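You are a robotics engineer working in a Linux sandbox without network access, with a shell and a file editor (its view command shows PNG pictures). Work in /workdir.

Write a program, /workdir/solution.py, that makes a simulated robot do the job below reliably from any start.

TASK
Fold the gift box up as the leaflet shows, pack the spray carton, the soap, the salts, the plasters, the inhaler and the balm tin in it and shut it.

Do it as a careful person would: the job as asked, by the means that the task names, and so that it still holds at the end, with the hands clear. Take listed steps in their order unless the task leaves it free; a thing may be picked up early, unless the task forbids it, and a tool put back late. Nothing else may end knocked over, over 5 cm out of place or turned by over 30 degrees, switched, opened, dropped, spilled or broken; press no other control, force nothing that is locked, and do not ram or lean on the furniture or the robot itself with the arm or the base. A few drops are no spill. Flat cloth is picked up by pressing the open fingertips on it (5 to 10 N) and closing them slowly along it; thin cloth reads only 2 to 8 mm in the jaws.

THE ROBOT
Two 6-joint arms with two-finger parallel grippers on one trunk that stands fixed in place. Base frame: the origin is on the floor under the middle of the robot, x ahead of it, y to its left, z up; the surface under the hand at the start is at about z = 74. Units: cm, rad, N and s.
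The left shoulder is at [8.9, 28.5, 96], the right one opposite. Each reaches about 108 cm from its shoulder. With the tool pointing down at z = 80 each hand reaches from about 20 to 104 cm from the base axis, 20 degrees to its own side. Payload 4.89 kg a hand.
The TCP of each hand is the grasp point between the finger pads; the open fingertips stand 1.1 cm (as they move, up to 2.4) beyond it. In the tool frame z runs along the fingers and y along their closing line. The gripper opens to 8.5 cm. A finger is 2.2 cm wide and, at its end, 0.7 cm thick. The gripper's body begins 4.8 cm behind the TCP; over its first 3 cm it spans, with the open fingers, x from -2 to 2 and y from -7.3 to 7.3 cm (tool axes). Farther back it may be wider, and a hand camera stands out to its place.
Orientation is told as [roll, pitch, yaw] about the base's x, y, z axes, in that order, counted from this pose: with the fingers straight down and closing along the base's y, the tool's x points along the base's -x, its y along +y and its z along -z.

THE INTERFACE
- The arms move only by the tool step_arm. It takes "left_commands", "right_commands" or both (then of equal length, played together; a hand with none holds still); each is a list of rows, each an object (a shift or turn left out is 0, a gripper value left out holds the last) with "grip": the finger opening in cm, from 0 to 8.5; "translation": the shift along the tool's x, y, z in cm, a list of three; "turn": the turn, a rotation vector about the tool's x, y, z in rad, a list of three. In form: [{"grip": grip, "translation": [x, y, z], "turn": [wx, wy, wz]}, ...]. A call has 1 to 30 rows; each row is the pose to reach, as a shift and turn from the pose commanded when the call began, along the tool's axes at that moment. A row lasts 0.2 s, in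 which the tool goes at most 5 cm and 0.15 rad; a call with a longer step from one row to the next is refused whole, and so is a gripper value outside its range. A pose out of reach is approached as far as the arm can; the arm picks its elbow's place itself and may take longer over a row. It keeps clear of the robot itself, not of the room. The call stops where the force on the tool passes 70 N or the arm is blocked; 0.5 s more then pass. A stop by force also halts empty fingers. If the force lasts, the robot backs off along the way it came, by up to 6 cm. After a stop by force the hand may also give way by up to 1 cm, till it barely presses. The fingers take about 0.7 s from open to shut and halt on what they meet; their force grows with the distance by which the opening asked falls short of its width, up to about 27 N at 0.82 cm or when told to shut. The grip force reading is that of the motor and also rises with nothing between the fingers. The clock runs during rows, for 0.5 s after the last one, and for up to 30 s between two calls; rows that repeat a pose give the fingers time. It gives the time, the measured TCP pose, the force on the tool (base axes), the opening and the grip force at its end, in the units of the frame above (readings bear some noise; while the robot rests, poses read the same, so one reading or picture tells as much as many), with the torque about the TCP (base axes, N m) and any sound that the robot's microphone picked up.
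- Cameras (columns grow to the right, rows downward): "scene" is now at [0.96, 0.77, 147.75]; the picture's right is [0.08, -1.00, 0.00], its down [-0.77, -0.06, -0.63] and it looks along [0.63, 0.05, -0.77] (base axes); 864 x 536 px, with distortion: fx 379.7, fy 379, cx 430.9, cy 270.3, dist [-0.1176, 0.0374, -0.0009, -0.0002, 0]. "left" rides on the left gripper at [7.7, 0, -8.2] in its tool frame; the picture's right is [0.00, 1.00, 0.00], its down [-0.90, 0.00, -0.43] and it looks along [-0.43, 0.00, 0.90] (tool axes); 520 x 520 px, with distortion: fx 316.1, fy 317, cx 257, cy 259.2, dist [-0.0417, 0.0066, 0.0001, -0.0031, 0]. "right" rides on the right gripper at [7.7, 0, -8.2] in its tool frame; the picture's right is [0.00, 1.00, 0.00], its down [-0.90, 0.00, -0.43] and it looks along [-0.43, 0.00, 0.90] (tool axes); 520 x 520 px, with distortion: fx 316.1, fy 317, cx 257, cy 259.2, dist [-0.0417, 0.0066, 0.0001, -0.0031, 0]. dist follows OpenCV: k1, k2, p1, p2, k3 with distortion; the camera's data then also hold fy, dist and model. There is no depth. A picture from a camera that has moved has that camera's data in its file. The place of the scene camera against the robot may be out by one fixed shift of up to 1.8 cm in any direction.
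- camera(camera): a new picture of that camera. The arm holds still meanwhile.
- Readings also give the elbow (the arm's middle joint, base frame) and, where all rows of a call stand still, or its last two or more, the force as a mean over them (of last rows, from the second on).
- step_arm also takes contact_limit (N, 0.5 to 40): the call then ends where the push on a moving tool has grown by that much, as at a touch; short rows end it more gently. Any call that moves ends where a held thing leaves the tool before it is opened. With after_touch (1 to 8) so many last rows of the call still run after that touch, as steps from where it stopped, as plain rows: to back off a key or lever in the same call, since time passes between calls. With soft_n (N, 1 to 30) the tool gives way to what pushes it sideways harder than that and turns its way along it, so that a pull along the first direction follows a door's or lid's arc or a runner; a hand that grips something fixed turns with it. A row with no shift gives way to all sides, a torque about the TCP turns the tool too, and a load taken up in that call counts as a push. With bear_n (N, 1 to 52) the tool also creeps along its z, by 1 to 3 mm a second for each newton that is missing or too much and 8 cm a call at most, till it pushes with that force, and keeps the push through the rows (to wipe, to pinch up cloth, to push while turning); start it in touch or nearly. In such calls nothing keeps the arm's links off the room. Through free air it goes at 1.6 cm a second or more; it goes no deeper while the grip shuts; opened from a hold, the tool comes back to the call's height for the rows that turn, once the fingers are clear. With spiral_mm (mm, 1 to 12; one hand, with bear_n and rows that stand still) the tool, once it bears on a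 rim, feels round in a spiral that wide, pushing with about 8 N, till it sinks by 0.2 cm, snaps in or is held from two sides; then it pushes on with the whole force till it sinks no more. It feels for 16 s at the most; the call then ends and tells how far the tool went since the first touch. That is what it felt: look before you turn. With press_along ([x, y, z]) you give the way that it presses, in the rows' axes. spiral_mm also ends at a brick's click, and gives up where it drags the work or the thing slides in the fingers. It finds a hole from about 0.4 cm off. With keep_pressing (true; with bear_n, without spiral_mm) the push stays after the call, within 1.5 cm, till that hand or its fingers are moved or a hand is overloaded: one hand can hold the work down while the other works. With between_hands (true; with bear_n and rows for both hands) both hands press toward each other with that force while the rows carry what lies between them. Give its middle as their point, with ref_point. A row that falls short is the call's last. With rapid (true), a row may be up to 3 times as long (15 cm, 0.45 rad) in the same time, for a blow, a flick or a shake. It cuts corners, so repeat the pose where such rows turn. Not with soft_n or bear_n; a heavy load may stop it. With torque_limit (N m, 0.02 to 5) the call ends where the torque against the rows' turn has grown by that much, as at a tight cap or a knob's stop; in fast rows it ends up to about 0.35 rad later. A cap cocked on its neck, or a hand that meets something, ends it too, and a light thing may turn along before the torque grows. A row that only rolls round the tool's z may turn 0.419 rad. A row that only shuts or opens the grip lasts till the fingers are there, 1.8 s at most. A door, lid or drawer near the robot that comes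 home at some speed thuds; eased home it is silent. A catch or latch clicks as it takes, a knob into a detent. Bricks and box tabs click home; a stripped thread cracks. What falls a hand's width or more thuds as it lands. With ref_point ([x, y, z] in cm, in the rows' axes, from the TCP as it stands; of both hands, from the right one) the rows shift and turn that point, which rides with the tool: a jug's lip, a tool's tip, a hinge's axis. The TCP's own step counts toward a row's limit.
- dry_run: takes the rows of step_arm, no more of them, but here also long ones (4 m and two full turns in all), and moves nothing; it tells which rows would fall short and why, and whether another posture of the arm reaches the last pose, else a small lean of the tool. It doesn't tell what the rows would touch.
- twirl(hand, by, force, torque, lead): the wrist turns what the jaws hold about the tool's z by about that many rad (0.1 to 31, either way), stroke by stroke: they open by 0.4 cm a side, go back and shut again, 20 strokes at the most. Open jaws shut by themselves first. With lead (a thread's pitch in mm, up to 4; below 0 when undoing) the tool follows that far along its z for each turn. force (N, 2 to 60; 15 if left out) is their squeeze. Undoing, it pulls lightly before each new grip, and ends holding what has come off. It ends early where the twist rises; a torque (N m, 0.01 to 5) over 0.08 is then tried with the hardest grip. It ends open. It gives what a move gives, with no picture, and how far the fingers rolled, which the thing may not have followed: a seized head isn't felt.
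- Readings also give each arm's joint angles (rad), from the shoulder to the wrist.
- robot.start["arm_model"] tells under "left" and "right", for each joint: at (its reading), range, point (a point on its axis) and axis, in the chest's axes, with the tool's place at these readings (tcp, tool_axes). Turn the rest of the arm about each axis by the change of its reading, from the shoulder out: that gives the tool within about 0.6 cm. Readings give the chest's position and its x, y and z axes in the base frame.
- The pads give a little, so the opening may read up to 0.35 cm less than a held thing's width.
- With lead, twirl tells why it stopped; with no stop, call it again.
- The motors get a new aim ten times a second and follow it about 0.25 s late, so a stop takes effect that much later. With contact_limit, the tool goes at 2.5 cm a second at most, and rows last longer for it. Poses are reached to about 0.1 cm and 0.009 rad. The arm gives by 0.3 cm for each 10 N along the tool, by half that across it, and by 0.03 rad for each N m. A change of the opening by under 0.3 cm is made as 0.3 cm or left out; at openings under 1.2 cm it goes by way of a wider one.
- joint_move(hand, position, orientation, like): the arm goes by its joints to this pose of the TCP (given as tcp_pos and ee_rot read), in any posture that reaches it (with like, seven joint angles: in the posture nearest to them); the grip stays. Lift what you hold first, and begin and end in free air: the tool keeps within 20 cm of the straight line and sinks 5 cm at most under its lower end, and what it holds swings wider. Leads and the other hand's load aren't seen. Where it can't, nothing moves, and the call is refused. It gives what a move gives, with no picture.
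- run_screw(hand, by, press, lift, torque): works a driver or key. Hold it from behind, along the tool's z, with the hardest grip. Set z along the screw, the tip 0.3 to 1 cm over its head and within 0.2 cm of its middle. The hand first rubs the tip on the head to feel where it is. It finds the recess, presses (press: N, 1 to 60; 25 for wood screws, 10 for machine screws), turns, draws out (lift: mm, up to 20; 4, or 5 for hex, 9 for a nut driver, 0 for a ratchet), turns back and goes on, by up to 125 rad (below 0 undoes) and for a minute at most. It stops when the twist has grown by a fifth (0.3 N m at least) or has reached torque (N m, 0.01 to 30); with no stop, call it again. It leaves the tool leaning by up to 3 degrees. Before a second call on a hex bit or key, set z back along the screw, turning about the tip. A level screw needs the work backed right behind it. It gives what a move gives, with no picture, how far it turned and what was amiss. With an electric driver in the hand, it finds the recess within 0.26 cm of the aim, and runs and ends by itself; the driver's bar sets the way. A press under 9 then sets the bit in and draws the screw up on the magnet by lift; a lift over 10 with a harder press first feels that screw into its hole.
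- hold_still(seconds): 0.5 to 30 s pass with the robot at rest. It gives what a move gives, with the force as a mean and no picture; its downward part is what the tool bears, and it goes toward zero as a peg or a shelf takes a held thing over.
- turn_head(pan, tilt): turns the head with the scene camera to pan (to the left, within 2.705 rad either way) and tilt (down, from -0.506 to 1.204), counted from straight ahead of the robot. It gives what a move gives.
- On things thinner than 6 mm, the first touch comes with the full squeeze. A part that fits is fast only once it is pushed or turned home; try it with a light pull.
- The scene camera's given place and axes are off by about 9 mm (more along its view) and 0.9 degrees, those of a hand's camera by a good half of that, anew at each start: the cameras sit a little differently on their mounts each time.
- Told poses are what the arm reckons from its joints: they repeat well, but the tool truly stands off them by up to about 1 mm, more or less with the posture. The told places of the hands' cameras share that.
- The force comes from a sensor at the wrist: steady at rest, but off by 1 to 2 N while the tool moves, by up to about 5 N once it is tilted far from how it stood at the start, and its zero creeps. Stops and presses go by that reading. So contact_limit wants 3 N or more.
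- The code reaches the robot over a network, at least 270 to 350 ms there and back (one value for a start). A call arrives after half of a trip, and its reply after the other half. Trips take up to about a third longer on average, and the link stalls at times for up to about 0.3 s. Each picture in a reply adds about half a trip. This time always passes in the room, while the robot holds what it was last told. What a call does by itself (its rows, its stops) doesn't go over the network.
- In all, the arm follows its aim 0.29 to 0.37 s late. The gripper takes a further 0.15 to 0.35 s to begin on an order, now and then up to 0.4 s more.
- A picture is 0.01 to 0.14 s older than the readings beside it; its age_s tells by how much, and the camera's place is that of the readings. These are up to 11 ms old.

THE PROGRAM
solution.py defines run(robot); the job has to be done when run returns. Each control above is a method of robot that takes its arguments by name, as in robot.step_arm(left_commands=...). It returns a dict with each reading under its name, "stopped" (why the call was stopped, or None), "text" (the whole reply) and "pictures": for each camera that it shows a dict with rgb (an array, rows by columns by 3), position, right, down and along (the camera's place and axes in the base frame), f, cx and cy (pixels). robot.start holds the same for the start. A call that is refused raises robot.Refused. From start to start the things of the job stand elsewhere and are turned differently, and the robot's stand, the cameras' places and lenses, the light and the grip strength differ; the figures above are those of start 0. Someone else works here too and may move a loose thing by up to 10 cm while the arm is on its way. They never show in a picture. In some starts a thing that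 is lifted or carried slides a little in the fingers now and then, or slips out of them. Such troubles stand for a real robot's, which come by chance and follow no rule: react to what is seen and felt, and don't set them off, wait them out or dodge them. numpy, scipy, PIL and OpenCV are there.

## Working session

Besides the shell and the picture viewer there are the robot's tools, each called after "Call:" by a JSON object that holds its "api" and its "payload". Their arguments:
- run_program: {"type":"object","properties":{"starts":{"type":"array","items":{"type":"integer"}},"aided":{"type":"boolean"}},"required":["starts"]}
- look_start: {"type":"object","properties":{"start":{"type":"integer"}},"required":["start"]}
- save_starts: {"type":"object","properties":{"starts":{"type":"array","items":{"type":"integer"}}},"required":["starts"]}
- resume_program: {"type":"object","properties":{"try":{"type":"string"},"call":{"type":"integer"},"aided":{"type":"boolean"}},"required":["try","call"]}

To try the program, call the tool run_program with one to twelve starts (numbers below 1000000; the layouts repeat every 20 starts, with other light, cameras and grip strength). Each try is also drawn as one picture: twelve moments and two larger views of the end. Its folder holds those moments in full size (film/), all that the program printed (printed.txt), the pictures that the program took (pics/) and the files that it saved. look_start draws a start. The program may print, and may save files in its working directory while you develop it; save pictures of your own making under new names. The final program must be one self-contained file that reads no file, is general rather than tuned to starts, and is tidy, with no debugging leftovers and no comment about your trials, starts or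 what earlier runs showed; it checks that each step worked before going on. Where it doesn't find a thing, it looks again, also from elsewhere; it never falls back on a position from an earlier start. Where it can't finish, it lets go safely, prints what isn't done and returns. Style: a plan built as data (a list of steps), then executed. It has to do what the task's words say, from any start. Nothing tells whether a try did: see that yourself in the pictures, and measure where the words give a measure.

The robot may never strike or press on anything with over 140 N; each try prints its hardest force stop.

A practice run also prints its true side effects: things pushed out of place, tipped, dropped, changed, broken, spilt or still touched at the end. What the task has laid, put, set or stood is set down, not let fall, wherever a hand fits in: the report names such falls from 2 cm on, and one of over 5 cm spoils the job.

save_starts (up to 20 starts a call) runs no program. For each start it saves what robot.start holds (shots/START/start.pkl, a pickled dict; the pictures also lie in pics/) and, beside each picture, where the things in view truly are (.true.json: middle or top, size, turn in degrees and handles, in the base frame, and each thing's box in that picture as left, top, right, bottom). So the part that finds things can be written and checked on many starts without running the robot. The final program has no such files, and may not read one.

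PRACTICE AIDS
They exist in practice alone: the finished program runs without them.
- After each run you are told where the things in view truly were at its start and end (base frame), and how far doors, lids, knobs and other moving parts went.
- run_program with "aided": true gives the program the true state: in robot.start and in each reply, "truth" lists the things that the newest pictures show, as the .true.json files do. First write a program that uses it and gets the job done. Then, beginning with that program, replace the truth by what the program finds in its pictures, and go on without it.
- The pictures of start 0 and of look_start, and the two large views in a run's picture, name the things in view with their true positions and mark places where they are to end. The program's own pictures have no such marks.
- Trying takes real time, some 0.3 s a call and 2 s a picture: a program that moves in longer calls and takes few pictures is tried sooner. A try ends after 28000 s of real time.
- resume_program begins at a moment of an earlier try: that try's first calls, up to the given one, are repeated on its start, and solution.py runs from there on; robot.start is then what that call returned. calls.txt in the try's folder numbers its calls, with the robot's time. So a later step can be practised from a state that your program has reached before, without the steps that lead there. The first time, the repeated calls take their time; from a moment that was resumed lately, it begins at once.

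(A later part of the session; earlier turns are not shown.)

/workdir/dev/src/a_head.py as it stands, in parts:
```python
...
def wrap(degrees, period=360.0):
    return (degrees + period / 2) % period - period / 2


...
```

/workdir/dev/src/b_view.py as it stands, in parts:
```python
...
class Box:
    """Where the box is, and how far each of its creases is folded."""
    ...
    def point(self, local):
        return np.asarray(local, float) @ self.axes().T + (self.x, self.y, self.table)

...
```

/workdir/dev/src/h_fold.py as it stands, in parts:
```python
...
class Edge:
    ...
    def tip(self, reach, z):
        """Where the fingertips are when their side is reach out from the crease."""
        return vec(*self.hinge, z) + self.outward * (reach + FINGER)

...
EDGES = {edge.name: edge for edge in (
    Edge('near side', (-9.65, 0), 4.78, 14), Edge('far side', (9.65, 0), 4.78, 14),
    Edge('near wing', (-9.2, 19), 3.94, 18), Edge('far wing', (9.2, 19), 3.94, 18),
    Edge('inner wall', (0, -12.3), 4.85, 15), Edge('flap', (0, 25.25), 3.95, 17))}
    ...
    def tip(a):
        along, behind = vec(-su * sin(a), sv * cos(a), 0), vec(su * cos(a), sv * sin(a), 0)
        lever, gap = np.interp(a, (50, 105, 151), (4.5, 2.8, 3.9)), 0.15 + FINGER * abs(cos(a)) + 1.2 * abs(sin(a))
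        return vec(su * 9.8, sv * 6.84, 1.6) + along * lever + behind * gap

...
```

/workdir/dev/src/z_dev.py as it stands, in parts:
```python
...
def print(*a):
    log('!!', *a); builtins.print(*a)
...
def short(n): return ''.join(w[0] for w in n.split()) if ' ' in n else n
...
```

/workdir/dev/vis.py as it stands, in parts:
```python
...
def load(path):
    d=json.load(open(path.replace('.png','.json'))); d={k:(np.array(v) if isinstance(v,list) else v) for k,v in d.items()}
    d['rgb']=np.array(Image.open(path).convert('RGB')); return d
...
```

```bash
cd /workdir/dev; cat src/c_things.py src/d_site.py src/z_dev.py
```

```text
# ---------------------------------------------------------------- the things to pack

@dataclass(frozen=True)
class Kind:
    size: tuple
    colour: object
    is_round: bool = False


KINDS = {
    'spray carton': Kind((8.2, 3.3, 3.3), lambda v: (v.red < -0.1) & (v.blue > np.where(v.light > 0.2, 0.42, 0.59))),
    'soap': Kind((5.5, 3.6, 2.0), lambda v: v.white),
    'salts': Kind((4.5, 3.2, 2.2), lambda v: (v.red > -0.05) & (v.red < v.blue) & (v.blue > 0.2) & (v.blue < 0.53)),
    'plasters': Kind((6.0, 3.4, 1.7), lambda v: (v.red < 0.12) & (v.red > -0.3) & (v.blue < -0.35)),
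    'inhaler': Kind((7.2, 2.2, 2.2), lambda v: (v.red > 0.15) & (v.blue < -0.2)),
    'balm tin': Kind((3.7, 3.7, 1.8), lambda v: (v.red > 0.36) & (v.blue > -0.1) & (v.blue < 0.34), True),
}


@dataclass
class Thing:
    """A thing as it rests: yaw is the way of its length, size its length, width and height."""
    name: str
    x: float
    y: float
    yaw: float
    floor: float
    size: tuple
    score: float = 0.0

    def middle(self):
        return vec(self.x, self.y, self.floor + self.size[2] / 2)

    def distance(self, other):
        return math.hypot(self.x - other.x, self.y - other.y)

    def painted(self):
        return solid(self.name, self.size, painted=True) @ turn(UP, self.yaw).T + self.middle()

    def blocks(self, points):
        local = (points - self.middle()) @ turn(UP, self.yaw)
        return bool(np.any(np.all(abs(local[:, :2]) < np.divide(self.size[:2], 2), 1)
                           & (local[:, 2] < self.size[2] / 2 + 0.4)))

    def top(self):
        """Points that cover its top face."""
        a, b = np.meshgrid(*[np.linspace(-s / 2, s / 2, int(s / 0.2) + 2) for s in self.size[:2]])
        points = np.column_stack([a.ravel(), b.ravel(), np.full(a.size, self.size[2] / 2)])
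        if KINDS[self.name].is_round:
            points = points[np.hypot(points[:, 0], points[:, 1]) < self.size[0] / 2 + 0.1]
        return points @ turn(UP, self.yaw).T + self.middle()

    def is_in(self, view):
        """Whether the view shows it at this place."""
        pixels = view.project(self.top())[None]
        own, card = (view.sample(mask, pixels).mean() for mask in (KINDS[self.name].colour(view), view.card))
        return own > 0.12 and card < 0.3


def solid(name, size, painted=False):
    """Corner points of a thing about its middle, or of its coloured part: of the tin that is only the lid."""
    if KINDS[name].is_round:
        ring = [(cos(a), sin(a)) for a in range(0, 360, 15)]
        if size[0] == size[1]:
            return np.array([(a, b, c) for a, b in ring for c in (0.05 if painted else -1, 1)]) * size / 2
        return np.array([(a, c, b) for a, b in ring for c in (-1, 1)]) * size / 2
    return np.array([(a, b, c) for a in (-1, 1) for b in (-1, 1) for c in (-1, 1)]) * size / 2


def resting_sizes(name):
    """The sizes that a thing shows lying flat and lying on its narrow side."""
    a, b, c = KINDS[name].size
    return list(dict.fromkeys([(a, b, c), (a, c, b)]))


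def blobs(view, name, scale, near=None):
    """Outlines of the patches that have a thing's colour and about its area, at scale pixels a cm."""
    colour = KINDS[name].colour(view)
    kernel = cv2.getStructuringElement(cv2.MORPH_ELLIPSE, (int(scale * 0.25) * 2 + 1,) * 2)
    a, b, c = KINDS[name].size
    for mask in (colour, colour | view.glare, ~(view.wood | view.card)):
        closed = cv2.morphologyEx(mask.astype(np.uint8), cv2.MORPH_CLOSE, kernel)
        closed = cv2.morphologyEx(closed, cv2.MORPH_OPEN, np.ones((3, 3), np.uint8))
        for contour in cv2.findContours(closed, cv2.RETR_LIST, cv2.CHAIN_APPROX_NONE)[0]:
            hull = cv2.convexHull(contour)
            area = cv2.contourArea(hull)
            if not 0.2 * b * c < area / scale ** 2 < 4 * a * b or area < 25:
                continue
            if near is not None and np.linalg.norm(hull[:, 0].mean(0) - near[0]) > near[1] * scale:
                continue
            left, top, width, height = cv2.boundingRect(hull)
            if colour[top:top + height, left:left + width].sum() < 0.2 * area:
                continue
            ring = np.vstack([hull[:, 0], hull[:1, 0]]).astype(float)
            run = np.concatenate([[0], np.cumsum(np.linalg.norm(np.diff(ring, axis=0), axis=1))])
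            stops = np.linspace(0, run[-1], 60, endpoint=False)
            yield np.column_stack([np.interp(stops, run, ring[:, 0]), np.interp(stops, run, ring[:, 1])])


def outside_by(outline, corners):
    """How far each outline point lies outside the hull of the corners, in pixels."""
    hull = corners[cv2.convexHull(corners.astype(np.float32), returnPoints=False)[:, 0]]
    sides = np.roll(hull, -1, 0) - hull
    normals = sides[:, ::-1] * (1, -1) / (np.linalg.norm(sides, axis=1, keepdims=True) + 1e-9)
    return np.max(outline @ normals.T - np.sum(hull * normals, 1), 1)


def fit_outline(view, outline, corners_at, start, sigma):
    """Fit a solid's pose to an outline; gives the pose and the share of the outline and area that agree."""
    scale = view.focal[0] / np.linalg.norm(corners_at(start).mean(0) - view.pose()[0])
    noise = math.hypot(0.7, 0.06 * scale)
    values = start
    for slack in (3 * noise, noise):
        def residuals(x):
            gaps = outside_by(outline, view.project(corners_at(x)))
            return (gaps - np.clip(gaps.mean(), -1.3, 0.7)) / slack
        values = robust_fit(residuals, values, start, sigma, 5)
    agree = np.mean(1 / (1 + (residuals(values) / 1.8) ** 4))
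    areas = [cv2.contourArea(cv2.convexHull(p.astype(np.float32))) for p in (outline, view.project(corners_at(values)))]
    return values, agree * min(1.0, 1.2 * min(areas) / max(areas))


def spot_thing(view, name, floor, near=None, sizes=None):
    """Matches of a thing in a view, the best first; with near = (point, radius), only those about there."""
    eye, axes = view.pose()
    aim = near[0] if near else view.on_level(eye + axes[:, 2], floor)
    scale = view.focal[0] / np.linalg.norm(aim - eye)
    matches = []
    for outline in blobs(view, name, scale, near and (view.project(aim), near[1])):
        middle = outline.mean(0)
        beside = outline + (outline - middle) / np.linalg.norm(outline - middle, axis=1, keepdims=True) * 0.7 * scale
        on_table = view.sample(view.wood | view.card | view.mat, beside[None]).mean()
        if on_table < 0.3 or not view.shows(outline, 2).all():
            continue
        for size in sizes or [KINDS[name].size]:
            plan = view.on_level(eye + view.rays(outline), floor + 0.7 * size[2])[:, :2]
            (x, y), (a, b), yaw = cv2.minAreaRect(plan.astype(np.float32))
            if not 0.5 * size[0] < max(a, b) < 3 * size[0]:
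                continue
            yaw += 0 if a > b else 90
            for first in (yaw, yaw + 90) if max(a, b) < 1.5 * min(a, b) else (yaw,):
                pose, score = fit_outline(view, outline, lambda p: Thing(name, *p, floor, size).painted(),
                                          vec(x, y, first), vec(1, 1, 20))
                score *= min(1.0, 0.6 + 0.45 * on_table) * (1.0 if size == KINDS[name].size else 0.92)
                matches.append(Thing(name, *pose, floor, size, score))
    distinct = []
    for thing in sorted(matches, key=lambda match: -match.score):
        if all(thing.distance(other) > 3 for other in distinct):
            distinct.append(thing)
    return distinct


# ---------------------------------------------------------------- room on the table

def hand_points(pose, opening, margin):
    """Points on the undersides of the fingers, knuckles, palm, camera and wrist, grown sideways by margin."""
    half = opening / 2
    slabs = [(0.0, -1.1, 1.1, half + 1.3), (2.6, -1.9, 1.9, half + 1.6), (3.3, -1.9, 1.9, half + 2.3),
             (4.2, -1.9, 1.9, half + 3.1), (5.6, -1.9, 1.9, 5.0 + 0.55 * half), (7.0, -3.8, 3.8, 3.8),
             (10.0, 0.0, 9.8, 2.8), (20.0, -6.0, 6.0, 6.0)]
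    parts = []
    for level, back, front, side in slabs:
        pitch = 0.4 if level < 5 else 0.9
        x, y = np.meshgrid(*[np.linspace(a - margin, b + margin, int((b - a + 2 * margin) / pitch) + 2)
                             for a, b in ((back, front), (-side, side))])
        parts.append(np.column_stack([x.ravel(), y.ravel(), np.full(x.size, tip_reach(opening) - level)]))
    return np.vstack(parts) @ pose[1].T + pose[0]


class Site:
    """Where the pictures have shown bare table. What is not bare counts as something standing there."""

    def __init__(self, box, overview):
        self.table = box.table
        self.grid = grid = Grid((15, -90), (115, 90), 0.35, box.table)
        self.middle = vec(box.x, box.y)
        lit = overview.wood & (overview.light > -0.4) | overview.card
        top = grid.joined(grid.opened(overview.sample(lit, overview.project(grid.points)) > 0.5, 3), self.middle)
        x, y = grid.points[..., 0], grid.points[..., 1]
        columns = top.any(0) & (abs(y[0] - box.y) < 45)
        edge_x, edge_y = x[top.argmax(0), 0][columns], y[0][columns]
        line = robust_fit(lambda p: p[0] + p[1] * edge_y - edge_x, (np.median(edge_x), 0),
                          vec(np.median(edge_x), 0), vec(5, 0.1), 8)
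        self.behind_edge = x - line[0] - line[1] * y
        self.wood = grid.distance_to(grid.paint(box.faces())) < 0.8
        self.mat = np.zeros(grid.shape, bool)
        self.visited = np.zeros(grid.shape, bool)

    def add(self, view):
        pixels = view.project(self.grid.points)
        plain = view.wood & (view.red > -0.1) & (view.blue < 0.11) & (view.light > -0.65)
        self.wood |= self.grid.opened(view.sample(plain, pixels) > 0.5, 1.5)
        self.mat |= self.grid.opened(view.sample(view.mat, pixels) > 0.5, 2.2)

    def explain(self, thing):
        """What has hidden the table here was one of the things to pack."""
        self.visited[self.grid.cells(thing.top())] = True

    def fixtures(self):
        """Heights of the rest: wide things rise like a leaning leaflet, narrow ones are as tall as bottles."""
        grid = self.grid
        bare = grid.joined(self.wood | (grid.distance_to(self.mat) < 2.8) | (self.behind_edge < 2.5), self.middle)
        hidden = grid.opened(~bare, 1.5)
        wide = hidden & (grid.distance_to(grid.opened(hidden, 11)) < 1.2)
        narrow = grid.opened(hidden & ~wide & (grid.distance_to(self.visited) > 1.4), 1.2)
        return np.where(wide, np.minimum(1 + 2.1 * grid.distance_to(~wide), 27.0), narrow * 7.3)


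class Relief:
    """The height of everything on the table."""

    def __init__(self, site, things=(), box=None):
        self.grid = site.grid
        self.heights = site.table + site.fixtures()
        for points in [thing.top() for thing in things] + ([box.surface() + UP * CARD / 2] if box else []):
            np.maximum.at(self.heights, self.grid.cells(points), points[:, 2])

    def rise(self, points):
        """How far the points would have to rise to be clear."""
        return float(np.max(self.heights[self.grid.cells(points)] - points[:, 2]))

    def margin(self, pose, opening, margins=(1.2, 0.8, 0.5, 0.25, 0.0)):
        """The room that a hand has all round at this pose; negative if it has none."""
        return next((m for m in margins if self.rise(hand_points(pose, opening, m)) < 0), -1.0)




# ---- dev hooks
import pickle, base64, zlib, time, builtins
RESUME = None
STOP_AFTER = None
TRUE_LIFT = False
#@CONFIG
np.set_printoptions(suppress=True, precision=2, linewidth=200)
def log(*a):
    with open('log.txt', 'a') as f: builtins.print(*a, file=f)
def print(*a):
    log('!!', *a); builtins.print(*a)
D = type('D', (), dict(listed=False, letting=False, calls=0, truth={}, job=None, pic=None))
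_call = Arms.call
def call(self, control, **arguments):
    reply = _call(self, control, **arguments)
    D.calls += 1
    if control == 'camera':
        D.truth = {t['name']: t for t in reply.get('truth', [])}; D.pic = D.calls
        with open('looks.pkl', 'ab') as f:
            pickle.dump(dict(call=D.calls, camera=arguments['camera'], truth=D.truth, state=dump(D.job, False), pose={h: self.pose(h) for h in HANDS}, w={h: self.opening(h) for h in HANDS}), f)
    if reply.get('stopped') and 'contact_limit' not in arguments: log('   stop', D.calls, reply['stopped'][:90])
    for l in reply['text'].splitlines():
        if l.startswith('heard'): log('  ', D.calls, l)
    return reply
Arms.call = call
_play = Arms.play
def play(self, ways, *a, **k):
    r = _play(self, ways, *a, **k)
    for h in ways:
        (p, A), (q, B) = self.pose(h), self.aim[h]; d = np.linalg.norm(p - q); w = np.degrees(np.linalg.norm(Rotation.from_matrix(A.T @ B).as_rotvec()))
        if (d > 1.2 or w > 4) and not D.letting or 'out of reach' in self.reading['text']: log('   off', D.calls, h, '%.1f cm %.1f deg' % (d, w), self.force(h), (p - q), [l[:300] for l in self.reading['text'].splitlines() if not re.match('t:|left_|right_|chest|head', l)], vec(*self.reading[h + '_joint angles']))
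    return r
Arms.play = play
_let_up = Job.let_up
def let_up(self, hand):
    D.letting = True
    try: _let_up(self, hand)
    finally: D.letting = False
Job.let_up = let_up
_recover = recover
def recover(job):
    D.letting = True
    try: _recover(job)
    finally: D.letting = False
_seat = Load.offset
def offset(self, view, place, axes):
    r = _seat(self, view, place, axes); t = D.truth.get(self.thing.name)
    log('   seat', D.pic, self.thing.name[:5], '%.2f' % r, *(((vec(*t['centre']) - place) @ axes - (0, 0, self.depth), 'tilt', t.get('tilt')) if t else ())); return r
Load.offset = offset
_is_in = Thing.is_in
def is_in(self, view):
    r = _is_in(self, view); t = D.truth.get(self.name); px = view.project(self.top())[None]
    log('   placed', D.pic, self.name[:5], r, '%.2f %.2f' % tuple(view.sample(m, px).mean() for m in (KINDS[self.name].colour(view), view.card)), *(((vec(*t['centre']) - self.middle()) @ D.job.box.axes(), 'tilt', t.get('tilt')) if t else ())); return r
Thing.is_in = is_in
_lift = lift_edge
def lift_edge(job, hand, edge, top):
    go, F = job.arms.go, []
    def spy(*a, **k):
        r = go(*a, **k); f = job.arms.force(hand) @ job.box.axes(); p = job.box.local(job.arms.tip(hand))
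        F.append('%.0f/%.0f@%.2f,%.2f' % (f @ edge.outward, f[2], (p - vec(*edge.hinge, 0)) @ edge.outward - FINGER, p[2]))
        if TRUE_LIFT and len(F) > 4: job.arms.call('camera', camera=hand); F[-1] += '(%.1f)' % true_box(job).angles.get(edge.name, np.nan)
        return r
    job.arms.go = spy
    try: _lift(job, hand, edge, top)
    finally:
        del job.arms.go; log('   lift', *F[1:2], *F[3:-1])
def true_box(job):
    T = D.truth
    if 'gift box' not in T: return None
    c = T['gift box']['centre']; y = []; angles = {}
    for n, t in T.items():
        if n[9:] in ('front wall', 'wall top', 'inner wall', 'back wall', 'lid', 'lid flap'): y.append(math.degrees(math.atan(t['axis'][1] / t['axis'][0])))
        if n[9:] in ('left side', 'right side'): y.append(math.degrees(math.atan(-t['axis'][0] / t['axis'][1])))
        if 'now' in t:
            far = 'left' if job.box.lid_side < 0 else 'right'
            m = n[9:].replace('lid flap', 'flap').replace('lid wing', 'wing').replace(far, 'far').replace(other_hand(far), 'near')
            angles[m] = t['now']
    return Box(c[0], c[1], np.mean(y) if y else wrap(T['gift box']['yaw'], 180), job.box.lid_side, 74.0, angles)
def short(n): return ''.join(w[0] for w in n.split()) if ' ' in n else n
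def box_error(job):
    t = true_box(job)
    if t is None: return 'no truth'
    e = t.local(vec(job.box.x, job.box.y, 74))
    off = ' '.join('%s %.0f/%.0f' % (short(n), job.box.angles.get(n, 0), a) for n, a in t.angles.items() if abs(a - job.box.angles.get(n, 0)) > 3.5)
    return 'err %.2f %.2f %.1f %s' % (e[0], e[1], job.box.yaw - t.yaw, off)
_follow = Job.follow_box
def follow(self, view):
    ok = _follow(self, view); e = Edges(self.box, view, 0.2)
    log('   pic', D.pic, 'ok' if ok else 'LOST', e.found, e.missing, box_error(self), *['| %s=%.0f' % (short(n), self.box.angles[n]) for n in self.unsure])
    t = true_box(self)
    if t and len(self.packed) == 6 and not D.listed:
        D.listed = True
        log('   in box', *['%s %s %.0f t%s' % (n[:4], t.local(vec(*D.truth[n]['centre'])), wrap(D.truth[n].get('yaw', 0) - t.yaw, 90), D.truth[n].get('tilt')) for n in KINDS if n in D.truth])
    return ok
Job.follow_box = follow
def dump(job, full=True):
    s = dict(box=job.box and vars(job.box).copy(), cameras={k: (c.mount.copy(), c.wood.copy()) for k, c in job.cameras.items()},
             things={k: vars(t).copy() for k, t in job.things.items()}, packed=set(job.packed), seen=set(job.seen), holds=dict(job.holds), unsure=job.unsure, calls=D.calls, clicks=job.arms.clicks)
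    if full and job.site:
        s['site'] = {k: (v.astype(np.float16) if k == 'behind_edge' else v) for k, v in vars(job.site).items() if k != 'grid'}
        s['aim'] = dict(job.arms.aim)
    return s
def restore(job, s):
    job.box = Box(**s['box']); job.things = {k: Thing(**t) for k, t in s['things'].items()}; job.packed = s['packed']; job.holds = s['holds']; job.seen = s.get('seen', set()); job.unsure = s.get('unsure', ())
    for k, (m, w) in s['cameras'].items(): job.cameras[k].mount, job.cameras[k].wood = m, w
    if 'site' in s:
        job.site = Site.__new__(Site); vars(job.site).update(s['site']); job.site.grid = Grid((15, -90), (115, 90), 0.35, job.site.table)
        job.site.behind_edge = job.site.behind_edge.astype(float); job.arms.aim = s['aim']
    D.calls = s['calls']; job.arms.clicks = s['clicks']
_init = Job.__init__
def init(self, robot):
    _init(self, robot); D.job = self
    if RESUME: restore(self, pickle.loads(zlib.decompress(base64.b64decode(RESUME[1]))))
Job.__init__ = init
_attempt = attempt
def attempt(job, step):
    k = PLAN.index(step)
    if RESUME and k < RESUME[0] or STOP_AFTER is not None and k > STOP_AFTER: return True
    with open('state%02d.z' % k, 'wb') as f: f.write(zlib.compress(pickle.dumps(dump(job))))
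    log('%d %s: call %d t %.0f' % (k, step.title, D.calls, job.arms.reading['t']))
    ok = _attempt(job, step)
    if k == 0 and ok:
        log('   table %.2f' % job.box.table, box_error(job), *[c.mount for c in job.cameras.values()], sorted(set(KINDS) - set(job.things)))
    with open('state%02d.z' % (k + 1), 'wb') as f: f.write(zlib.compress(pickle.dumps(dump(job))))
    return ok
```

```bash
cd /workdir/dev; cat src/b_view.py
```

```text
# ---------------------------------------------------------------- pictures

class Camera:
    """What is learnt about one camera: how it really sits, and how it shows the table's wood."""

    def __init__(self, shift, tilt):
        self.mount = np.zeros(6)
        self.slack = vec(shift, shift, shift, tilt, tilt, tilt)
        self.wood = vec(0.2, -0.34, 5.0)


class View:
    """One picture, with its colours told as differences from the table's wood."""

    def __init__(self, picture, camera):
        self.camera = camera
        self.told_place = np.asarray(picture['position'], float)
        self.told_axes = np.column_stack([picture[key] for key in ('right', 'down', 'along')])
        self.focal = vec(picture['f'], picture.get('fy', picture['f']))
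        self.centre = vec(picture['cx'], picture['cy'])
        self.dist = np.asarray(picture.get('dist', np.zeros(5)), float)
        logs = np.log(cv2.GaussianBlur(picture['rgb'].astype(np.float32), (0, 0), 0.7) + 6)
        tint = np.dstack([logs[..., 0] - logs[..., 1], logs[..., 2] - logs[..., 1], logs.mean(2)])
        woody = (abs(tint - camera.wood) < (0.14, 0.17, 0.8)).all(2)
        if woody.mean() > 0.06:
            camera.wood = np.median(tint[woody], 0).astype(float)
        self.red, self.blue, self.light = np.moveaxis(tint - camera.wood, 2, 0).astype(np.float32)
        self.wood = (abs(self.red) < 0.17) & (abs(self.blue) < 0.2) & (self.light > -1.1)
        self.card = (self.red < -0.3) & (abs(self.blue) < 0.27)
        self.mat = (self.red < -0.36) & (self.blue > 0.38) & (self.blue < 0.59) & (self.light < 0.2)
        self.white = (abs(self.red + 0.19) < 0.13) & (self.blue > 0.19) & (self.blue < 0.42) & (self.light > -0.45)
        share, total = (cv2.blur(image.astype(np.float32), (121, 121)) for image in (self.wood, self.wood * self.light))
        self.glare = self.light > total / (share + 1e-3) + 0.22

    def pose(self, mount=None):
        mount = self.camera.mount if mount is None else mount
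        return (self.told_place + self.told_axes @ mount[:3],
                self.told_axes @ cv2.Rodrigues(np.radians(mount[3:]))[0])

    def project(self, points, mount=None):
        """Pixels of points in the base frame; far outside the picture for those out of sight."""
        place, axes = self.pose(mount)
        local = (points - place) @ axes
        x, y = np.moveaxis(local[..., :2] / np.maximum(local[..., 2:], 1e-3), -1, 0)
        k1, k2, p1, p2, k3 = self.dist
        r = x * x + y * y
        bend = 1 + r * (k1 + r * (k2 + r * k3))
        pixels = np.stack([x * bend + 2 * p1 * x * y + p2 * (r + 2 * x * x),
                           y * bend + p1 * (r + 2 * y * y) + 2 * p2 * x * y], -1) * self.focal + self.centre
        return np.where((r < 2.5)[..., None], pixels, -1000.0)

    def rays(self, pixels):
        matrix = np.array([[self.focal[0], 0, self.centre[0]], [0, self.focal[1], self.centre[1]], [0, 0, 1]])
        flat = cv2.undistortPoints(np.asarray(pixels, float).reshape(-1, 1, 2), matrix, self.dist)[:, 0]
        return np.column_stack([flat, np.ones(len(flat))]) @ self.pose()[1].T

    def on_level(self, points, z):
        """Where the lines of sight through the points meet a level plane."""
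        place = self.pose()[0]
        sight = points - place
        return place + sight * (z - place[2]) / np.minimum(sight[..., 2:], -1e-3)

    def shows(self, pixels, margin=4):
        return ((pixels > margin) & (pixels < np.array(self.red.shape[::-1]) - 1 - margin)).all(-1)

    @staticmethod
    def sample(image, pixels):
        pixels = pixels.astype(np.float32)
        return cv2.remap(image.astype(np.float32), pixels[..., 0], pixels[..., 1], cv2.INTER_LINEAR)


class Grid:
    """Square cells over the table."""

    def __init__(self, low, high, cell, z):
        self.low, self.cell = np.asarray(low, float), cell
        x, y = np.meshgrid(*[np.arange(a, b, cell) for a, b in zip(low, high)], indexing='ij')
        self.points = np.dstack([x, y, np.full_like(x, z)])
        self.shape = x.shape

    def paint(self, polygons):
        mask = np.zeros(self.shape, np.uint8)
        for polygon in polygons:
            cells = (polygon[:, :2] - self.low) / self.cell
            cv2.fillPoly(mask, [np.round(cells[:, ::-1] * 16).astype(np.int32)], 1, shift=4)
        return mask > 0

    def cells(self, points):
        """Indices of the cells under the points."""
        cells = np.clip(np.round((points[:, :2] - self.low) / self.cell), 0, np.array(self.shape) - 1)
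        return tuple(cells.astype(int).T)

    def distance_to(self, mask):
        return cv2.distanceTransform((~mask).astype(np.uint8), cv2.DIST_L2, 5) * self.cell

    def joined(self, mask, point):
        """The part of the mask that hangs together with a point."""
        labels = cv2.connectedComponents(mask.astype(np.uint8))[1]
        return mask & (labels == labels[self.cells(point[None])])

    def opened(self, mask, width):
        """The mask without its parts that are narrower than width."""
        kernel = np.ones((int(width / self.cell / 2) * 2 + 1,) * 2, np.uint8)
        return cv2.morphologyEx(mask.astype(np.uint8), cv2.MORPH_OPEN, kernel) > 0


# ---------------------------------------------------------------- the box

CARD = 0.3


class Panel:
    """One face of the blank. Its outline starts and ends at the crease that joins it to its parent."""

    def __init__(self, parent, outward, outline, creases=()):
        self.parent = parent
        self.outline = np.array(outline, float)
        self.outward = vec(*outward, 0)
        self.hinge = vec(*self.outline[[0, -1]].mean(0), 0)
        self.axis = np.cross(self.outward, UP)
        ends = np.roll(self.outline, -1, 0)
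        handed = np.sign(np.sum(self.outline[:, 0] * ends[:, 1] - self.outline[:, 1] * ends[:, 0]))
        edge = []
        for index, (a, b) in enumerate(zip(self.outline, ends)):
            length = np.linalg.norm(b - a)
            along = (b - a) / length
            cut = index not in creases and index < len(ends) - 1
            for s in np.linspace(0.35, length - 0.35, int(length / 0.6)):
                edge.append([*(a + along * s), 0, *along, 0, handed * along[1], -handed * along[0], 0, cut])
        edge = np.array(edge)
        self.edge, self.along, self.normal, self.cut = edge[:, :3], edge[:, 3:6], edge[:, 6:9], edge[:, 9] > 0
        self.grid = Grid(self.outline.min(0) - 0.2, self.outline.max(0) + 0.2, 0.05, 0)
        self.mask = self.grid.paint([self.outline])
        self.surface = self.grid.points[::4, ::4][self.mask[::4, ::4]]

    def contains(self, points):
        return self.mask[self.grid.cells(points)]


def mirrored(half):
    return half + [(-u, v) for u, v in reversed(half)]


def cut_blank():
    """The blank's panels, parents first."""
    panels = {
        'base': Panel(None, (0, 1), mirrored([(9.65, -7.15), (9.65, 7.15)]), (0, 1, 2)),
        'front wall': Panel('base', (0, -1), mirrored([(9.85, -7.15), (9.85, -11.98)]), (1,)),
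        'wall top': Panel('front wall', (0, -1), mirrored([(9.5, -11.98), (9.5, -12.65)]), (1,)),
        'inner wall': Panel('wall top', (0, -1), mirrored(
            [(9.45, -12.65), (9.05, -17.1), (6.9, -17.1), (6.8, -17.4), (3.7, -17.4), (3.6, -17.1)])),
        'back wall': Panel('base', (0, 1), mirrored([(9.65, 7.15), (9.65, 11.95)]), (1,)),
        'lid': Panel('back wall', (0, 1), mirrored([(9.2, 11.95), (9.2, 25.25)]), (0, 1, 2)),
        'flap': Panel('lid', (0, 1), mirrored([(8.7, 25.25), (7.57, 29.2)])),
    }
    for name, s in (('far', 1), ('near', -1)):
        side = name + ' side'
        panels[side] = Panel('base', (s, 0), [(s * 9.65, -6.84), (s * 14.44, -6.84), (s * 14.44, 6.84), (s * 9.65, 6.84)],
                             (0, 2))
        for end, t, length in (('front', -1, 12.72), ('back', 1, 12.33)):
            outline = [(9.95, 6.84), (9.95, length), (13.2, length), (14.24, length - 2), (14.24, 6.84)]
            panels[f'{name} {end} ear'] = Panel(side, (0, t), [(s * u, t * v) for u, v in outline])
        outline = [(9.2, 12.55), (10.2, 12.9), (11.3, 13.9), (12.3, 15.3), (13.12, 17.0), (13.12, 23.1), (9.2, 24.6)]
        panels[name + ' wing'] = Panel('lid', (s, 0), [(s * u, v) for u, v in outline])
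    return panels


PANELS = cut_blank()


@dataclass
class Box:
    """Where the box is, and how far each of its creases is folded."""
    x: float
    y: float
    yaw: float
    lid_side: int
    table: float
    angles: dict

    def folded(self, angles):
        return replace(self, angles={**self.angles, **angles})

    def axes(self):
        return turn(UP, self.yaw) * (1, self.lid_side, 1)

    def point(self, local):
        return np.asarray(local, float) @ self.axes().T + (self.x, self.y, self.table)

    def way(self, *local):
        return self.axes() @ local

    def local(self, point):
        return (point - vec(self.x, self.y, self.table)) @ self.axes()

    def tool(self, tip, z=(0, 0, -1), x=(-1, 0, 0), opening=0.0):
        """The TCP pose for fingertips at tip and the tool's z and x, all told in the box frame."""
        return pose_at(self.point(tip), frame(self.way(*z), self.way(*x)), opening)

    def placements(self):
        """For each panel, the axes and origin that take its flat coordinates to the base frame."""
        placed = {'base': (self.axes(), self.point((0, 0, CARD / 2)))}
        for name, panel in PANELS.items():
            if panel.parent:
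                axes, origin = placed[panel.parent]
                folded = axes @ turn(panel.axis, self.angles.get(name, 0))
                placed[name] = folded, origin + (axes - folded) @ panel.hinge
        return placed

    def faces(self):
        return [PANELS[name].outline @ axes[:, :2].T + origin for name, (axes, origin) in self.placements().items()]

    def surface(self):
        """Points that cover all panels."""
        return np.vstack([PANELS[name].surface @ axes.T + origin for name, (axes, origin) in self.placements().items()])


def card_depth(placed, eye, targets):
    """At what share of the way to each target the line of sight first meets the card."""
    nearest = np.full(len(targets), np.inf)
    for name, (axes, origin) in placed.items():
        start, sight = (eye - origin) @ axes, (targets - eye) @ axes
        share = (math.copysign(CARD / 2, start[2]) - start[2]) / np.where(sight[:, 2] == 0, 1e-9, sight[:, 2])
        hit = (share > 0) & PANELS[name].contains(start + sight * share[:, None])
        nearest = np.where(hit, np.minimum(nearest, share), nearest)
    return nearest


class Edges:
    """The box's edges that a view should show, matched with the card's borders in it within reach (cm)."""

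    def __init__(self, box, view, reach):
        self.view = view
        placed, eye = box.placements(), view.pose()[0]
        parts = []
        for index, (panel, (axes, origin)) in enumerate(zip(PANELS.values(), placed.values())):
            eye_height, count = (eye - origin) @ axes[:, 2], len(panel.edge)
            face = UP * math.copysign(CARD / 2, eye_height)
            if abs(eye_height) > 1.2:
                parts.append((np.full(count, index), panel.edge + face, (panel.edge + face) @ axes.T + origin,
                              panel.along @ axes.T, panel.normal @ axes.T, np.tile(-2 * axes @ face, (count, 1)),
                              panel.cut))
        owner, flat, points, along, normal, through, cut = map(np.concatenate, zip(*parts))
        scale = view.focal[0] / np.linalg.norm(points - eye, axis=1)
        pixels = view.project(points)
        tangent = view.project(points + 0.05 * along) - pixels
        across = tangent[:, ::-1] * (1, -1) / (np.linalg.norm(tangent, axis=1, keepdims=True) + 1e-9)
        cut_shown = cut & (np.sum((eye - points) * normal, 1) > 0)
        outward = view.project(points + 0.1 * normal + cut_shown[:, None] * through) - pixels
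        across *= np.sign(np.sum(across * outward, 1))[:, None]
        cut_width = cut_shown * np.sum(across * (view.project(points + through) - pixels), 1)
        shown = view.shows(pixels) & (np.linalg.norm(tangent, axis=1) > 0.015 * scale)
        shown &= card_depth(placed, eye, points) > 0.99
        open_behind = np.isinf(card_depth(placed, eye, eye + view.rays(pixels + 3 * across)))
        shown &= open_behind | (cut_width > 2.2)
        offset, found, missing = self.search(pixels, across, reach * scale)
        keep = shown & found
        self.owner, self.flat, self.across = owner[keep], flat[keep], across[keep]
        self.target = (pixels + across * offset[:, None])[keep]
        self.noise = np.hypot(0.6, 0.3 * reach * scale[keep])
        self.missed = pixels[shown & missing]
        self.found, self.missing = len(self.target), len(self.missed)

    def search(self, pixels, across, reach):
        """Along each edge's normal, the nearest place where green gives way to bare card or wood."""
        half = int(min(reach.max(), 40) + 4)
        steps = np.arange(-half, half + 1.0)
        spots = pixels[:, None] + across[:, None] * steps[:, None]
        red, blue, light = (self.view.sample(image, spots) for image in (self.view.red, self.view.blue, self.view.light))
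        green, bare = red < -0.31, (red > -0.22) & (blue < 0.22) & (light > -1.0)

        def at(image, shift):
            return image[:, 3 + shift:image.shape[1] - 3 + shift]

        border = at(green, 0) & ~at(green, 1) & at(green & (blue < 0.3), -2) & (at(bare, 1) | at(bare, 2) | at(bare, 3))
        offsets = steps[3:-3] + (-0.31 - at(red, 0)) / np.maximum(at(red, 1) - at(red, 0), 1e-3)
        offsets = np.where(border & self.view.shows(spots[:, 3:-3]), offsets, 1e3)
        offset = offsets[np.arange(len(offsets)), abs(offsets).argmin(1)]
        found = abs(offset) < np.maximum(reach, 1.2)
        unhidden = ((green & (blue < 0.3)) | bare)[:, half - 3:half + 4].all(1)
        return offset, found, ~found & unhidden

    def support(self):
        return self.found / (self.found + self.missing + 1)

    def score(self):
        return self.found - self.missing

    def agrees(self):
        return self.found >= 15 and self.support() > 0.7

    def errors(self, placed, mount):
        axes, origins = (np.array(part)[self.owner] for part in zip(*placed.values()))
        points = np.einsum('nij,nj->ni', axes, self.flat) + origins
        return np.sum((self.view.project(points, mount) - self.target) * self.across, 1) / self.noise


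def fit_box(box, matches, slack, prior=None, cameras=()):
    """Fit the box's place, the angles named in slack and the given cameras' mounts to matched edges."""
    def pack(b):
        return [b.x, b.y, b.yaw] + [b.angles.get(name, 0) for name in slack]

    def unpack(values):
        moved = replace(box, x=values[0], y=values[1], yaw=values[2]).folded(dict(zip(slack, values[3:])))
        return moved, dict(zip(cameras, values[3 + len(slack):].reshape(-1, 6)))

    def residuals(values):
        moved, mounts = unpack(values)
        placed = moved.placements()
        return np.concatenate([edges.errors(placed, mounts.get(edges.view.camera)) for edges in matches])

    start = np.concatenate([pack(box)] + [camera.mount for camera in cameras])
    centre = np.concatenate([pack(prior or box), np.zeros(6 * len(cameras))])
    sigma = np.concatenate([[1.0, 1.0, 3.0], list(slack.values())] + [camera.slack for camera in cameras])
    moved, mounts = unpack(robust_fit(residuals, start, centre, sigma, 6 if cameras else 4))
    for camera, mount in mounts.items():
        camera.mount = mount
    return moved


def track_box(box, view, reaches, slack=None, cameras=()):
    """Follow the box from a guess, matching its edges ever more closely; gives it with those edges."""
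    prior = box
    for reach in reaches:
        box = fit_box(box, [Edges(box, view, reach)], slack or {}, prior, cameras)
    return box, Edges(box, view, reaches[-1])


def search_box(guesses, view, span):
    """The guess, shifted by up to span, that covers the most green and the least wood."""
    first = guesses[0]
    middle, cell, size = vec(first.x, first.y), 0.4, 36
    wide, narrow = (Grid(middle - r, middle + r, cell, first.table) for r in (size + span, size))
    evidence = view.sample(view.card * 1.0 - view.wood, view.project(wide.points))
    best = []
    for guess in guesses:
        shadow = narrow.paint([view.on_level(face, guess.table) for face in guess.faces()])
        scores = cv2.matchTemplate(evidence, shadow.astype(np.float32), cv2.TM_CCORR)
        shift = np.array(np.unravel_index(scores.argmax(), scores.shape)) * cell - span
        best.append((scores.max(), replace(guess, x=guess.x + shift[0], y=guess.y + shift[1])))
    return max(best, key=lambda pair: pair[0])[1]


def refine_box(guess, view):
    """The best of the fits that start from a guess, some trusting it more and some less."""
    slack = dict.fromkeys(guess.angles, 3.0)
    tracks = [track_box(guess, view, reaches, slack) for reaches in ((0.25, 0.2), (0.5, 0.3, 0.2), (0.9, 0.45, 0.2))]
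    return max(tracks, key=lambda track: track[1].score())


def scan_crease(box, view, name):
    """The box with one crease at the angle that the view bears out best; in doubt, near the one expected."""
    expected = box.angles.get(name, 0)
    return max((box.folded({name: float(angle)}) for angle in range(-12, 112, 3)),
               key=lambda guess: Edges(guess, view, 0.3).score() - 0.04 * abs(guess.angles[name] - expected))


def locate_box(box, view, creases):
    """Fit a box that may have crept a little, and whose named creases may stand anyhow; None if nothing fits."""
    for search in (False, True):
        guess = search_box([box], view, 3) if search else box
        tracks = [refine_box(guess, view)]
        for start in (guess, replace(tracks[0][0], angles=box.angles)) if creases else ():
            for name in creases:
                start = scan_crease(start, view, name)
            tracks.append(refine_box(start, view))
        best, edges = max(tracks, key=lambda track: track[1].score())
        if edges.agrees():
            return best
    return None
```

```bash
cd /workdir/dev; head -c 600 truepose.json; echo; cat off.py | head -50; ls ../runs | tail -12
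```

```text
[[54.264, 14.676, -172.464], [59.901, -1.183, -162.977], [46.721, -12.526, 7.72], [51.885, -7.473, 11.176], [57.614, 3.425, 147.165], [64.787, -3.042, 170.258], [60.293, -9.069, 151.049], [71.179, 5.695, 156.001], [57.042, 8.43, 163.325], [57.703, -1.575, 170.563], [65.121, -3.048, 159.507], [51.21, -14.475, 150.826], [56.945, 8.271, -173.188], [59.919, -2.719, 15.367], [47.375, -7.6, -168.527], [58.483, 8.055, 162.538], [46.198, -3.185, -165.373], [54.731, -16.01, -156.631], [67.167, 1.602, -175.338], [51.832, -1.6, 17.965]]
import sys,pickle,json,time,glob,zlib
for f in sorted(glob.glob('/workdir/dev/src/[a-j]_*.py')): exec(compile(open(f).read(),f,'exec'))
_z=open('/workdir/dev/src/z_dev.py').read(); exec(_z[_z.index('def true_box'):_z.index('_follow =')]); exec(_z[_z.index('def restore'):_z.index('_init =')])
from vis import load,sheet
np.set_printoptions(suppress=True,precision=2,linewidth=200)
D=type('D',(),dict(truth={},calls=0))
def rdir(r): return sorted(glob.glob('/workdir/runs/%s*'%r),key=len)[0]
def looks(r):
    out=[]
    with open(rdir(r)+'/looks.pkl','rb') as f:
        while True:
            try: out.append(pickle.load(f))
            except EOFError: break
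    fs=sorted(glob.glob(rdir(r)+'/pics/*.png'),key=lambda f:int(f.split('/')[-1].split('_')[0]))[-len(out):]
    for l,f in zip(out,fs): assert l['camera'] in f; l['pic']=load(f)
    return out
def fake(state):
    j=Job.__new__(Job); j.cameras={'scene': Camera(1.5, 1.2), 'left': Camera(0.6, 0.6), 'right': Camera(0.6, 0.6)}; j.arms=type('A',(),{})(); j.site=None
    restore(j,state); return j
def state(r,k): return fake(pickle.loads(zlib.decompress(open(rdir(r)+'/state%02d.z'%k,'rb').read())))
def overlay(pic,view,box=None,edges=None,things=(),text='',s=1):
    im=cv2.resize((255*(pic['rgb']/255.)**0.8).astype(np.uint8),None,fx=s,fy=s,interpolation=cv2.INTER_CUBIC)
    P=lambda p:np.round(((p+0.5)*s-0.5)*16).astype(np.int32)
    if box:
        for f in box.faces():
            q=view.project(np.vstack([np.linspace(a,b,8) for a,b in zip(f,np.roll(f,-1,0))]))
            for a,b in zip(q,q[1:]):
                if min(a.min(),b.min())>-900: cv2.line(im,P(a),P(b),(255,0,255),1,cv2.LINE_AA,4)
    if edges:
        for p in edges.target: cv2.circle(im,P(p),24,(255,255,0),-1,cv2.LINE_AA,4)
        for p in edges.missed if hasattr(edges,'missed') else (): cv2.circle(im,P(p),24,(255,0,0),-1,cv2.LINE_AA,4)
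    for t in things:
        c=t if isinstance(t,np.ndarray) else t.painted()
        cv2.polylines(im,[P(cv2.convexHull(view.project(c).astype(np.float32))[:,0])],True,(0,255,255),1,cv2.LINE_AA,4)
    cv2.putText(im,text,(4,14),0,0.45,(255,255,255),1); return im
047_start11
047_start12
047_start13
047_start14
047_start9
048_start13
049_start13
050_start13
051_start14
052_start13
053_start11
054_start11
```

```bash
cd /workdir/dev; cat > /tmp/p.py <<'E'
exec(open('/workdir/dev/off.py').read())
P=json.load(open('truepose.json'))
for s,(x,y,yaw) in enumerate(P):
    side=1 if s in (2,3,13,19) else -1
    b=Box(x,y,wrap(yaw,180),side,74,{})
    print(s,'yaw %.0f'%b.yaw,*['%s %s'%(short(n),b.point(e.tip(e.depth+0.6,0))[:2].round(0)) for n,e in EDGES.items()], 'ear', b.point((-13,12,0))[:2].round(0), b.point((-13,-12,0))[:2].round(0))
E
python3 /tmp/p.py; cat ../runs/054_start11/printed.txt | cut -c1-200 | head -40
```

```text
Traceback (most recent call last):
  File "/tmp/p.py", line 1, in <module>
    exec(open('/workdir/dev/off.py').read())
    ~~~~^^^^^^^^^^^^^^^^^^^^^^^^^^^^^^^^^^^^
  File "<string>", line 4, in <module>
ModuleNotFoundError: No module named 'vis'
```

```bash
cd /workdir/dev; PYTHONPATH=. python3 /tmp/p.py; cat ../runs/054_start11/printed.txt | cut -c1-200 | head -30
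```

```text
Traceback (most recent call last):
  File "/tmp/p.py", line 1, in <module>
    exec(open('/workdir/dev/off.py').read())
    ~~~~^^^^^^^^^^^^^^^^^^^^^^^^^^^^^^^^^^^^
  File "<string>", line 2, in <module>
  File "/workdir/dev/src/a_head.py", line 10, in <module>
    import cv2
ModuleNotFoundError: No module named 'cv2'
```

```bash
cd /workdir/dev; echo $PYTHONPATH; cp /tmp/p.py t_pos.py; python3 t_pos.py; cat ../runs/054_start11/printed.txt | cut -c1-200 | head -30
```

```text
0 yaw 8 ns [38. 13.] fs [70. 17.] nw [42. -6.] fw [71. -2.] iw [52. 33.] flap [ 58. -16.] ear [43.  1.] [40. 25.]
1 yaw 17 ns [44. -6.] fs [75.  4.] nw [ 51. -24.] fw [ 80. -15.] iw [54. 17.] flap [ 69. -31.] ear [ 51. -16.] [44.  6.]
2 yaw 8 ns [ 31. -15.] fs [ 63. -10.] nw [29.  4.] fw [59.  8.] iw [ 49. -31.] flap [43. 18.] ear [32. -2.] [ 35. -26.]
3 yaw 11 ns [ 36. -11.] fs [68. -4.] nw [34.  8.] fw [63. 14.] iw [ 56. -26.] flap [46. 23.] ear [37.  2.] [ 41. -22.]
4 yaw -33 ns [44. 12.] fs [71. -5.] nw [35. -4.] fw [ 60. -21.] iw [68. 19.] flap [ 41. -23.] ear [40.  0.] [53. 21.]
5 yaw -10 ns [49. -0.] fs [81. -6.] nw [ 47. -19.] fw [ 76. -24.] iw [68. 16.] flap [ 60. -33.] ear [ 50. -13.] [54. 11.]
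6 yaw -29 ns [46. -1.] fs [ 74. -17.] nw [ 38. -19.] fw [ 64. -33.] iw [69.  7.] flap [ 45. -36.] ear [ 43. -13.] [55.  8.]
7 yaw -24 ns [56. 12.] fs [86. -1.] nw [50. -6.] fw [ 77. -18.] iw [79. 23.] flap [ 59. -23.] ear [54.  0.] [64. 22.]
8 yaw -17 ns [42. 13.] fs [72.  4.] nw [37. -6.] fw [ 66. -14.] iw [62. 26.] flap [ 48. -21.] ear [41.  1.] [48. 24.]
9 yaw -9 ns [42.  1.] fs [74. -4.] nw [ 40. -18.] fw [ 69. -23.] iw [61. 17.] flap [ 53. -32.] ear [ 43. -11.] [47. 12.]
10 yaw -20 ns [50.  3.] fs [80. -9.] nw [ 45. -16.] fw [ 72. -26.] iw [72. 15.] flap [ 54. -32.] ear [ 49. -10.] [57. 13.]
11 yaw -29 ns [37. -7.] fs [ 65. -22.] nw [ 29. -24.] fw [ 55. -38.] iw [60.  2.] flap [ 36. -41.] ear [ 34. -19.] [46.  2.]
12 yaw 7 ns [41.  6.] fs [73. 10.] nw [ 44. -12.] fw [74. -9.] iw [55. 27.] flap [ 61. -22.] ear [45. -5.] [43. 19.]
13 yaw 15 ns [44. -7.] fs [75.  2.] nw [41. 12.] fw [69. 20.] iw [ 65. -21.] flap [52. 27.] ear [44.  5.] [ 51. -18.]
14 yaw 11 ns [ 32. -11.] fs [63. -4.] nw [ 37. -29.] fw [ 66. -23.] iw [44. 11.] flap [ 54. -38.] ear [ 37. -22.] [32.  2.]
15 yaw -17 ns [43. 13.] fs [74.  3.] nw [39. -6.] fw [ 67. -15.] iw [64. 26.] flap [ 49. -21.] ear [42.  1.] [50. 23.]
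16 yaw 15 ns [31. -7.] fs [62.  1.] nw [ 37. -25.] fw [ 65. -18.] iw [41. 15.] flap [ 54. -33.] ear [ 37. -18.] [31.  5.]
17 yaw 23 ns [ 40. -22.] fs [ 70. -10.] nw [ 49. -39.] fw [ 76. -28.] iw [47.  1.] flap [ 67. -44.] ear [ 48. -32.] [ 38. -10.]
18 yaw 5 ns [51.  0.] fs [83.  3.] nw [ 54. -19.] fw [ 84. -16.] iw [66. 20.] flap [ 70. -29.] ear [ 55. -11.] [53. 13.]
19 yaw 18 ns [36. -7.] fs [67.  3.] nw [32. 12.] fw [60. 21.] iw [ 58. -20.] flap [42. 28.] ear [36.  6.] [ 43. -17.]
```

```bash
cd /workdir/dev; tail -30 ../solution.py | cut -c1-260; ls ../runs/054_start11; cat ../runs/054_start11/log.txt | cut -c1-250 | head -20; grep -h -i "dry" ../runs/05[34]_start11/calls.txt | head -3 | cut -c1-300; grep -h "out of reach" ../runs/053_start11/log.txt | head -2 | cut -c1-600
```

```text
    _init(self, robot); D.job = self
    if RESUME: restore(self, pickle.loads(zlib.decompress(base64.b64decode(RESUME[1]))))
Job.__init__ = init
_attempt = attempt
def attempt(job, step):
    k = PLAN.index(step)
    if RESUME and k < RESUME[0] or STOP_AFTER is not None and k > STOP_AFTER: return True
    with open('state%02d.z' % k, 'wb') as f: f.write(zlib.compress(pickle.dumps(dump(job))))
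    log('%d %s: call %d t %.0f' % (k, step.title, D.calls, job.arms.reading['t']))
    ok = _attempt(job, step)
    if k == 0 and ok:
        log('   table %.2f' % job.box.table, box_error(job), *[c.mount for c in job.cameras.values()], sorted(set(KINDS) - set(job.things)))
    with open('state%02d.z' % (k + 1), 'wb') as f: f.write(zlib.compress(pickle.dumps(dump(job))))
    return ok

def touch_edge(job, hand, edge):
    arms, box = job.arms, job.box
    def dry(hand, poses):
        r = arms.call('dry_run', **{hand + '_commands': arms.rows(hand, poses, None)}); return r['text']
    def limit(hand, y, axes, z=0):
        poses = [pose_at(vec(x, y, box.table + z), axes) for x in np.arange(42, 13, -1.0)]
        t = dry(hand, poses); m = re.search(r'rows? (\d+)', t)
        return (43 - int(m.group(1))) if m and 'short' in t else t[:60]
    log(dry(hand, [pose_at(vec(x, -25, box.table), upright(-29)) for x in np.arange(42, 13, -1.0)])[:700])
    for yaw in (-30, 0, 30, 60, 90, -60, -90):
        log('yaw', yaw, [limit(hand, y, upright(yaw)) for y in (0, -10, -20, -25, -30, -35, -45)])
    for lean in (6, 13):
        log('lean out', lean, [limit(hand, y, turn(vec(0, 1, 0), lean) @ upright(-30)) for y in (0, -10, -20, -25, -30, -35, -45)])
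    log('z12', [limit(hand, y, upright(-30), 12) for y in (0, -10, -20, -25, -30, -35, -45)])
    raise SystemExit
calls.txt
film
film.png
log.txt
looks.pkl
pics
printed.txt
solution.py
state15.z
15 fold the near wing in: call 182 t 482
   pic 184 ok 91 2 err 0.05 -0.16 -0.4 
right hand would fall short: row 16, 17, 18, 19, 20, 21, 22, 23, 24, 25, 26, 27, 28, 29 (row 16: the arm would meet the robot's body; short by 0.5 cm and 0.0 rad; no clear posture reaches the last pose from here)
yaw -30 [42, 42, 42, 27, 30, 32, 32]
yaw 0 [42, 42, 42, 27, 30, 32, 32]
yaw 30 [42, 42, 42, 27, 30, 32, 32]
yaw 60 [42, 42, 42, 27, 30, 32, 32]
yaw 90 [42, 42, 42, 27, 30, 32, 32]
yaw -60 [42, 42, 42, 27, 30, 32, 32]
yaw -90 [42, 42, 42, 27, 30, 32, 32]
lean out 6 [42, 42, 42, 42, 27, 29, 30]
lean out 13 [42, 42, 42, 42, 24, 25, 26]
z12 [42, 42, 42, 42, 23, 26, 27]
   lift
185 487.3 s dry_run
186 487.7 s dry_run
187 488.0 s dry_run
   off 189 right 0.0 cm 0.0 deg [-5.8  4.  -0.5] [0. 0. 0.] ["right hand out of reach, approached as far as the arm can: row 13 (row 13: the arm would meet the robot's body; short by 0.1 cm and 0.052 rad)", "right joints allow a turn about the tool's z of: [2.269, -3.665]"] [0.07 0.1  0.   2.79 2.93 1.5  0.68]
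   off 191 right 0.0 cm 0.0 deg [-5.6  3.7 -0.5] [0. 0. 0.] ["right hand out of reach, approached as far as the arm can: row 1 (row 1: the arm would meet the robot's body; short by 0.3 cm and 0.07 rad)", "right joints allow a turn about the tool's z of: [2.269, -3.665]"] [0.07 0.1  0.   2.79 2.93 1.5  0.68]
```

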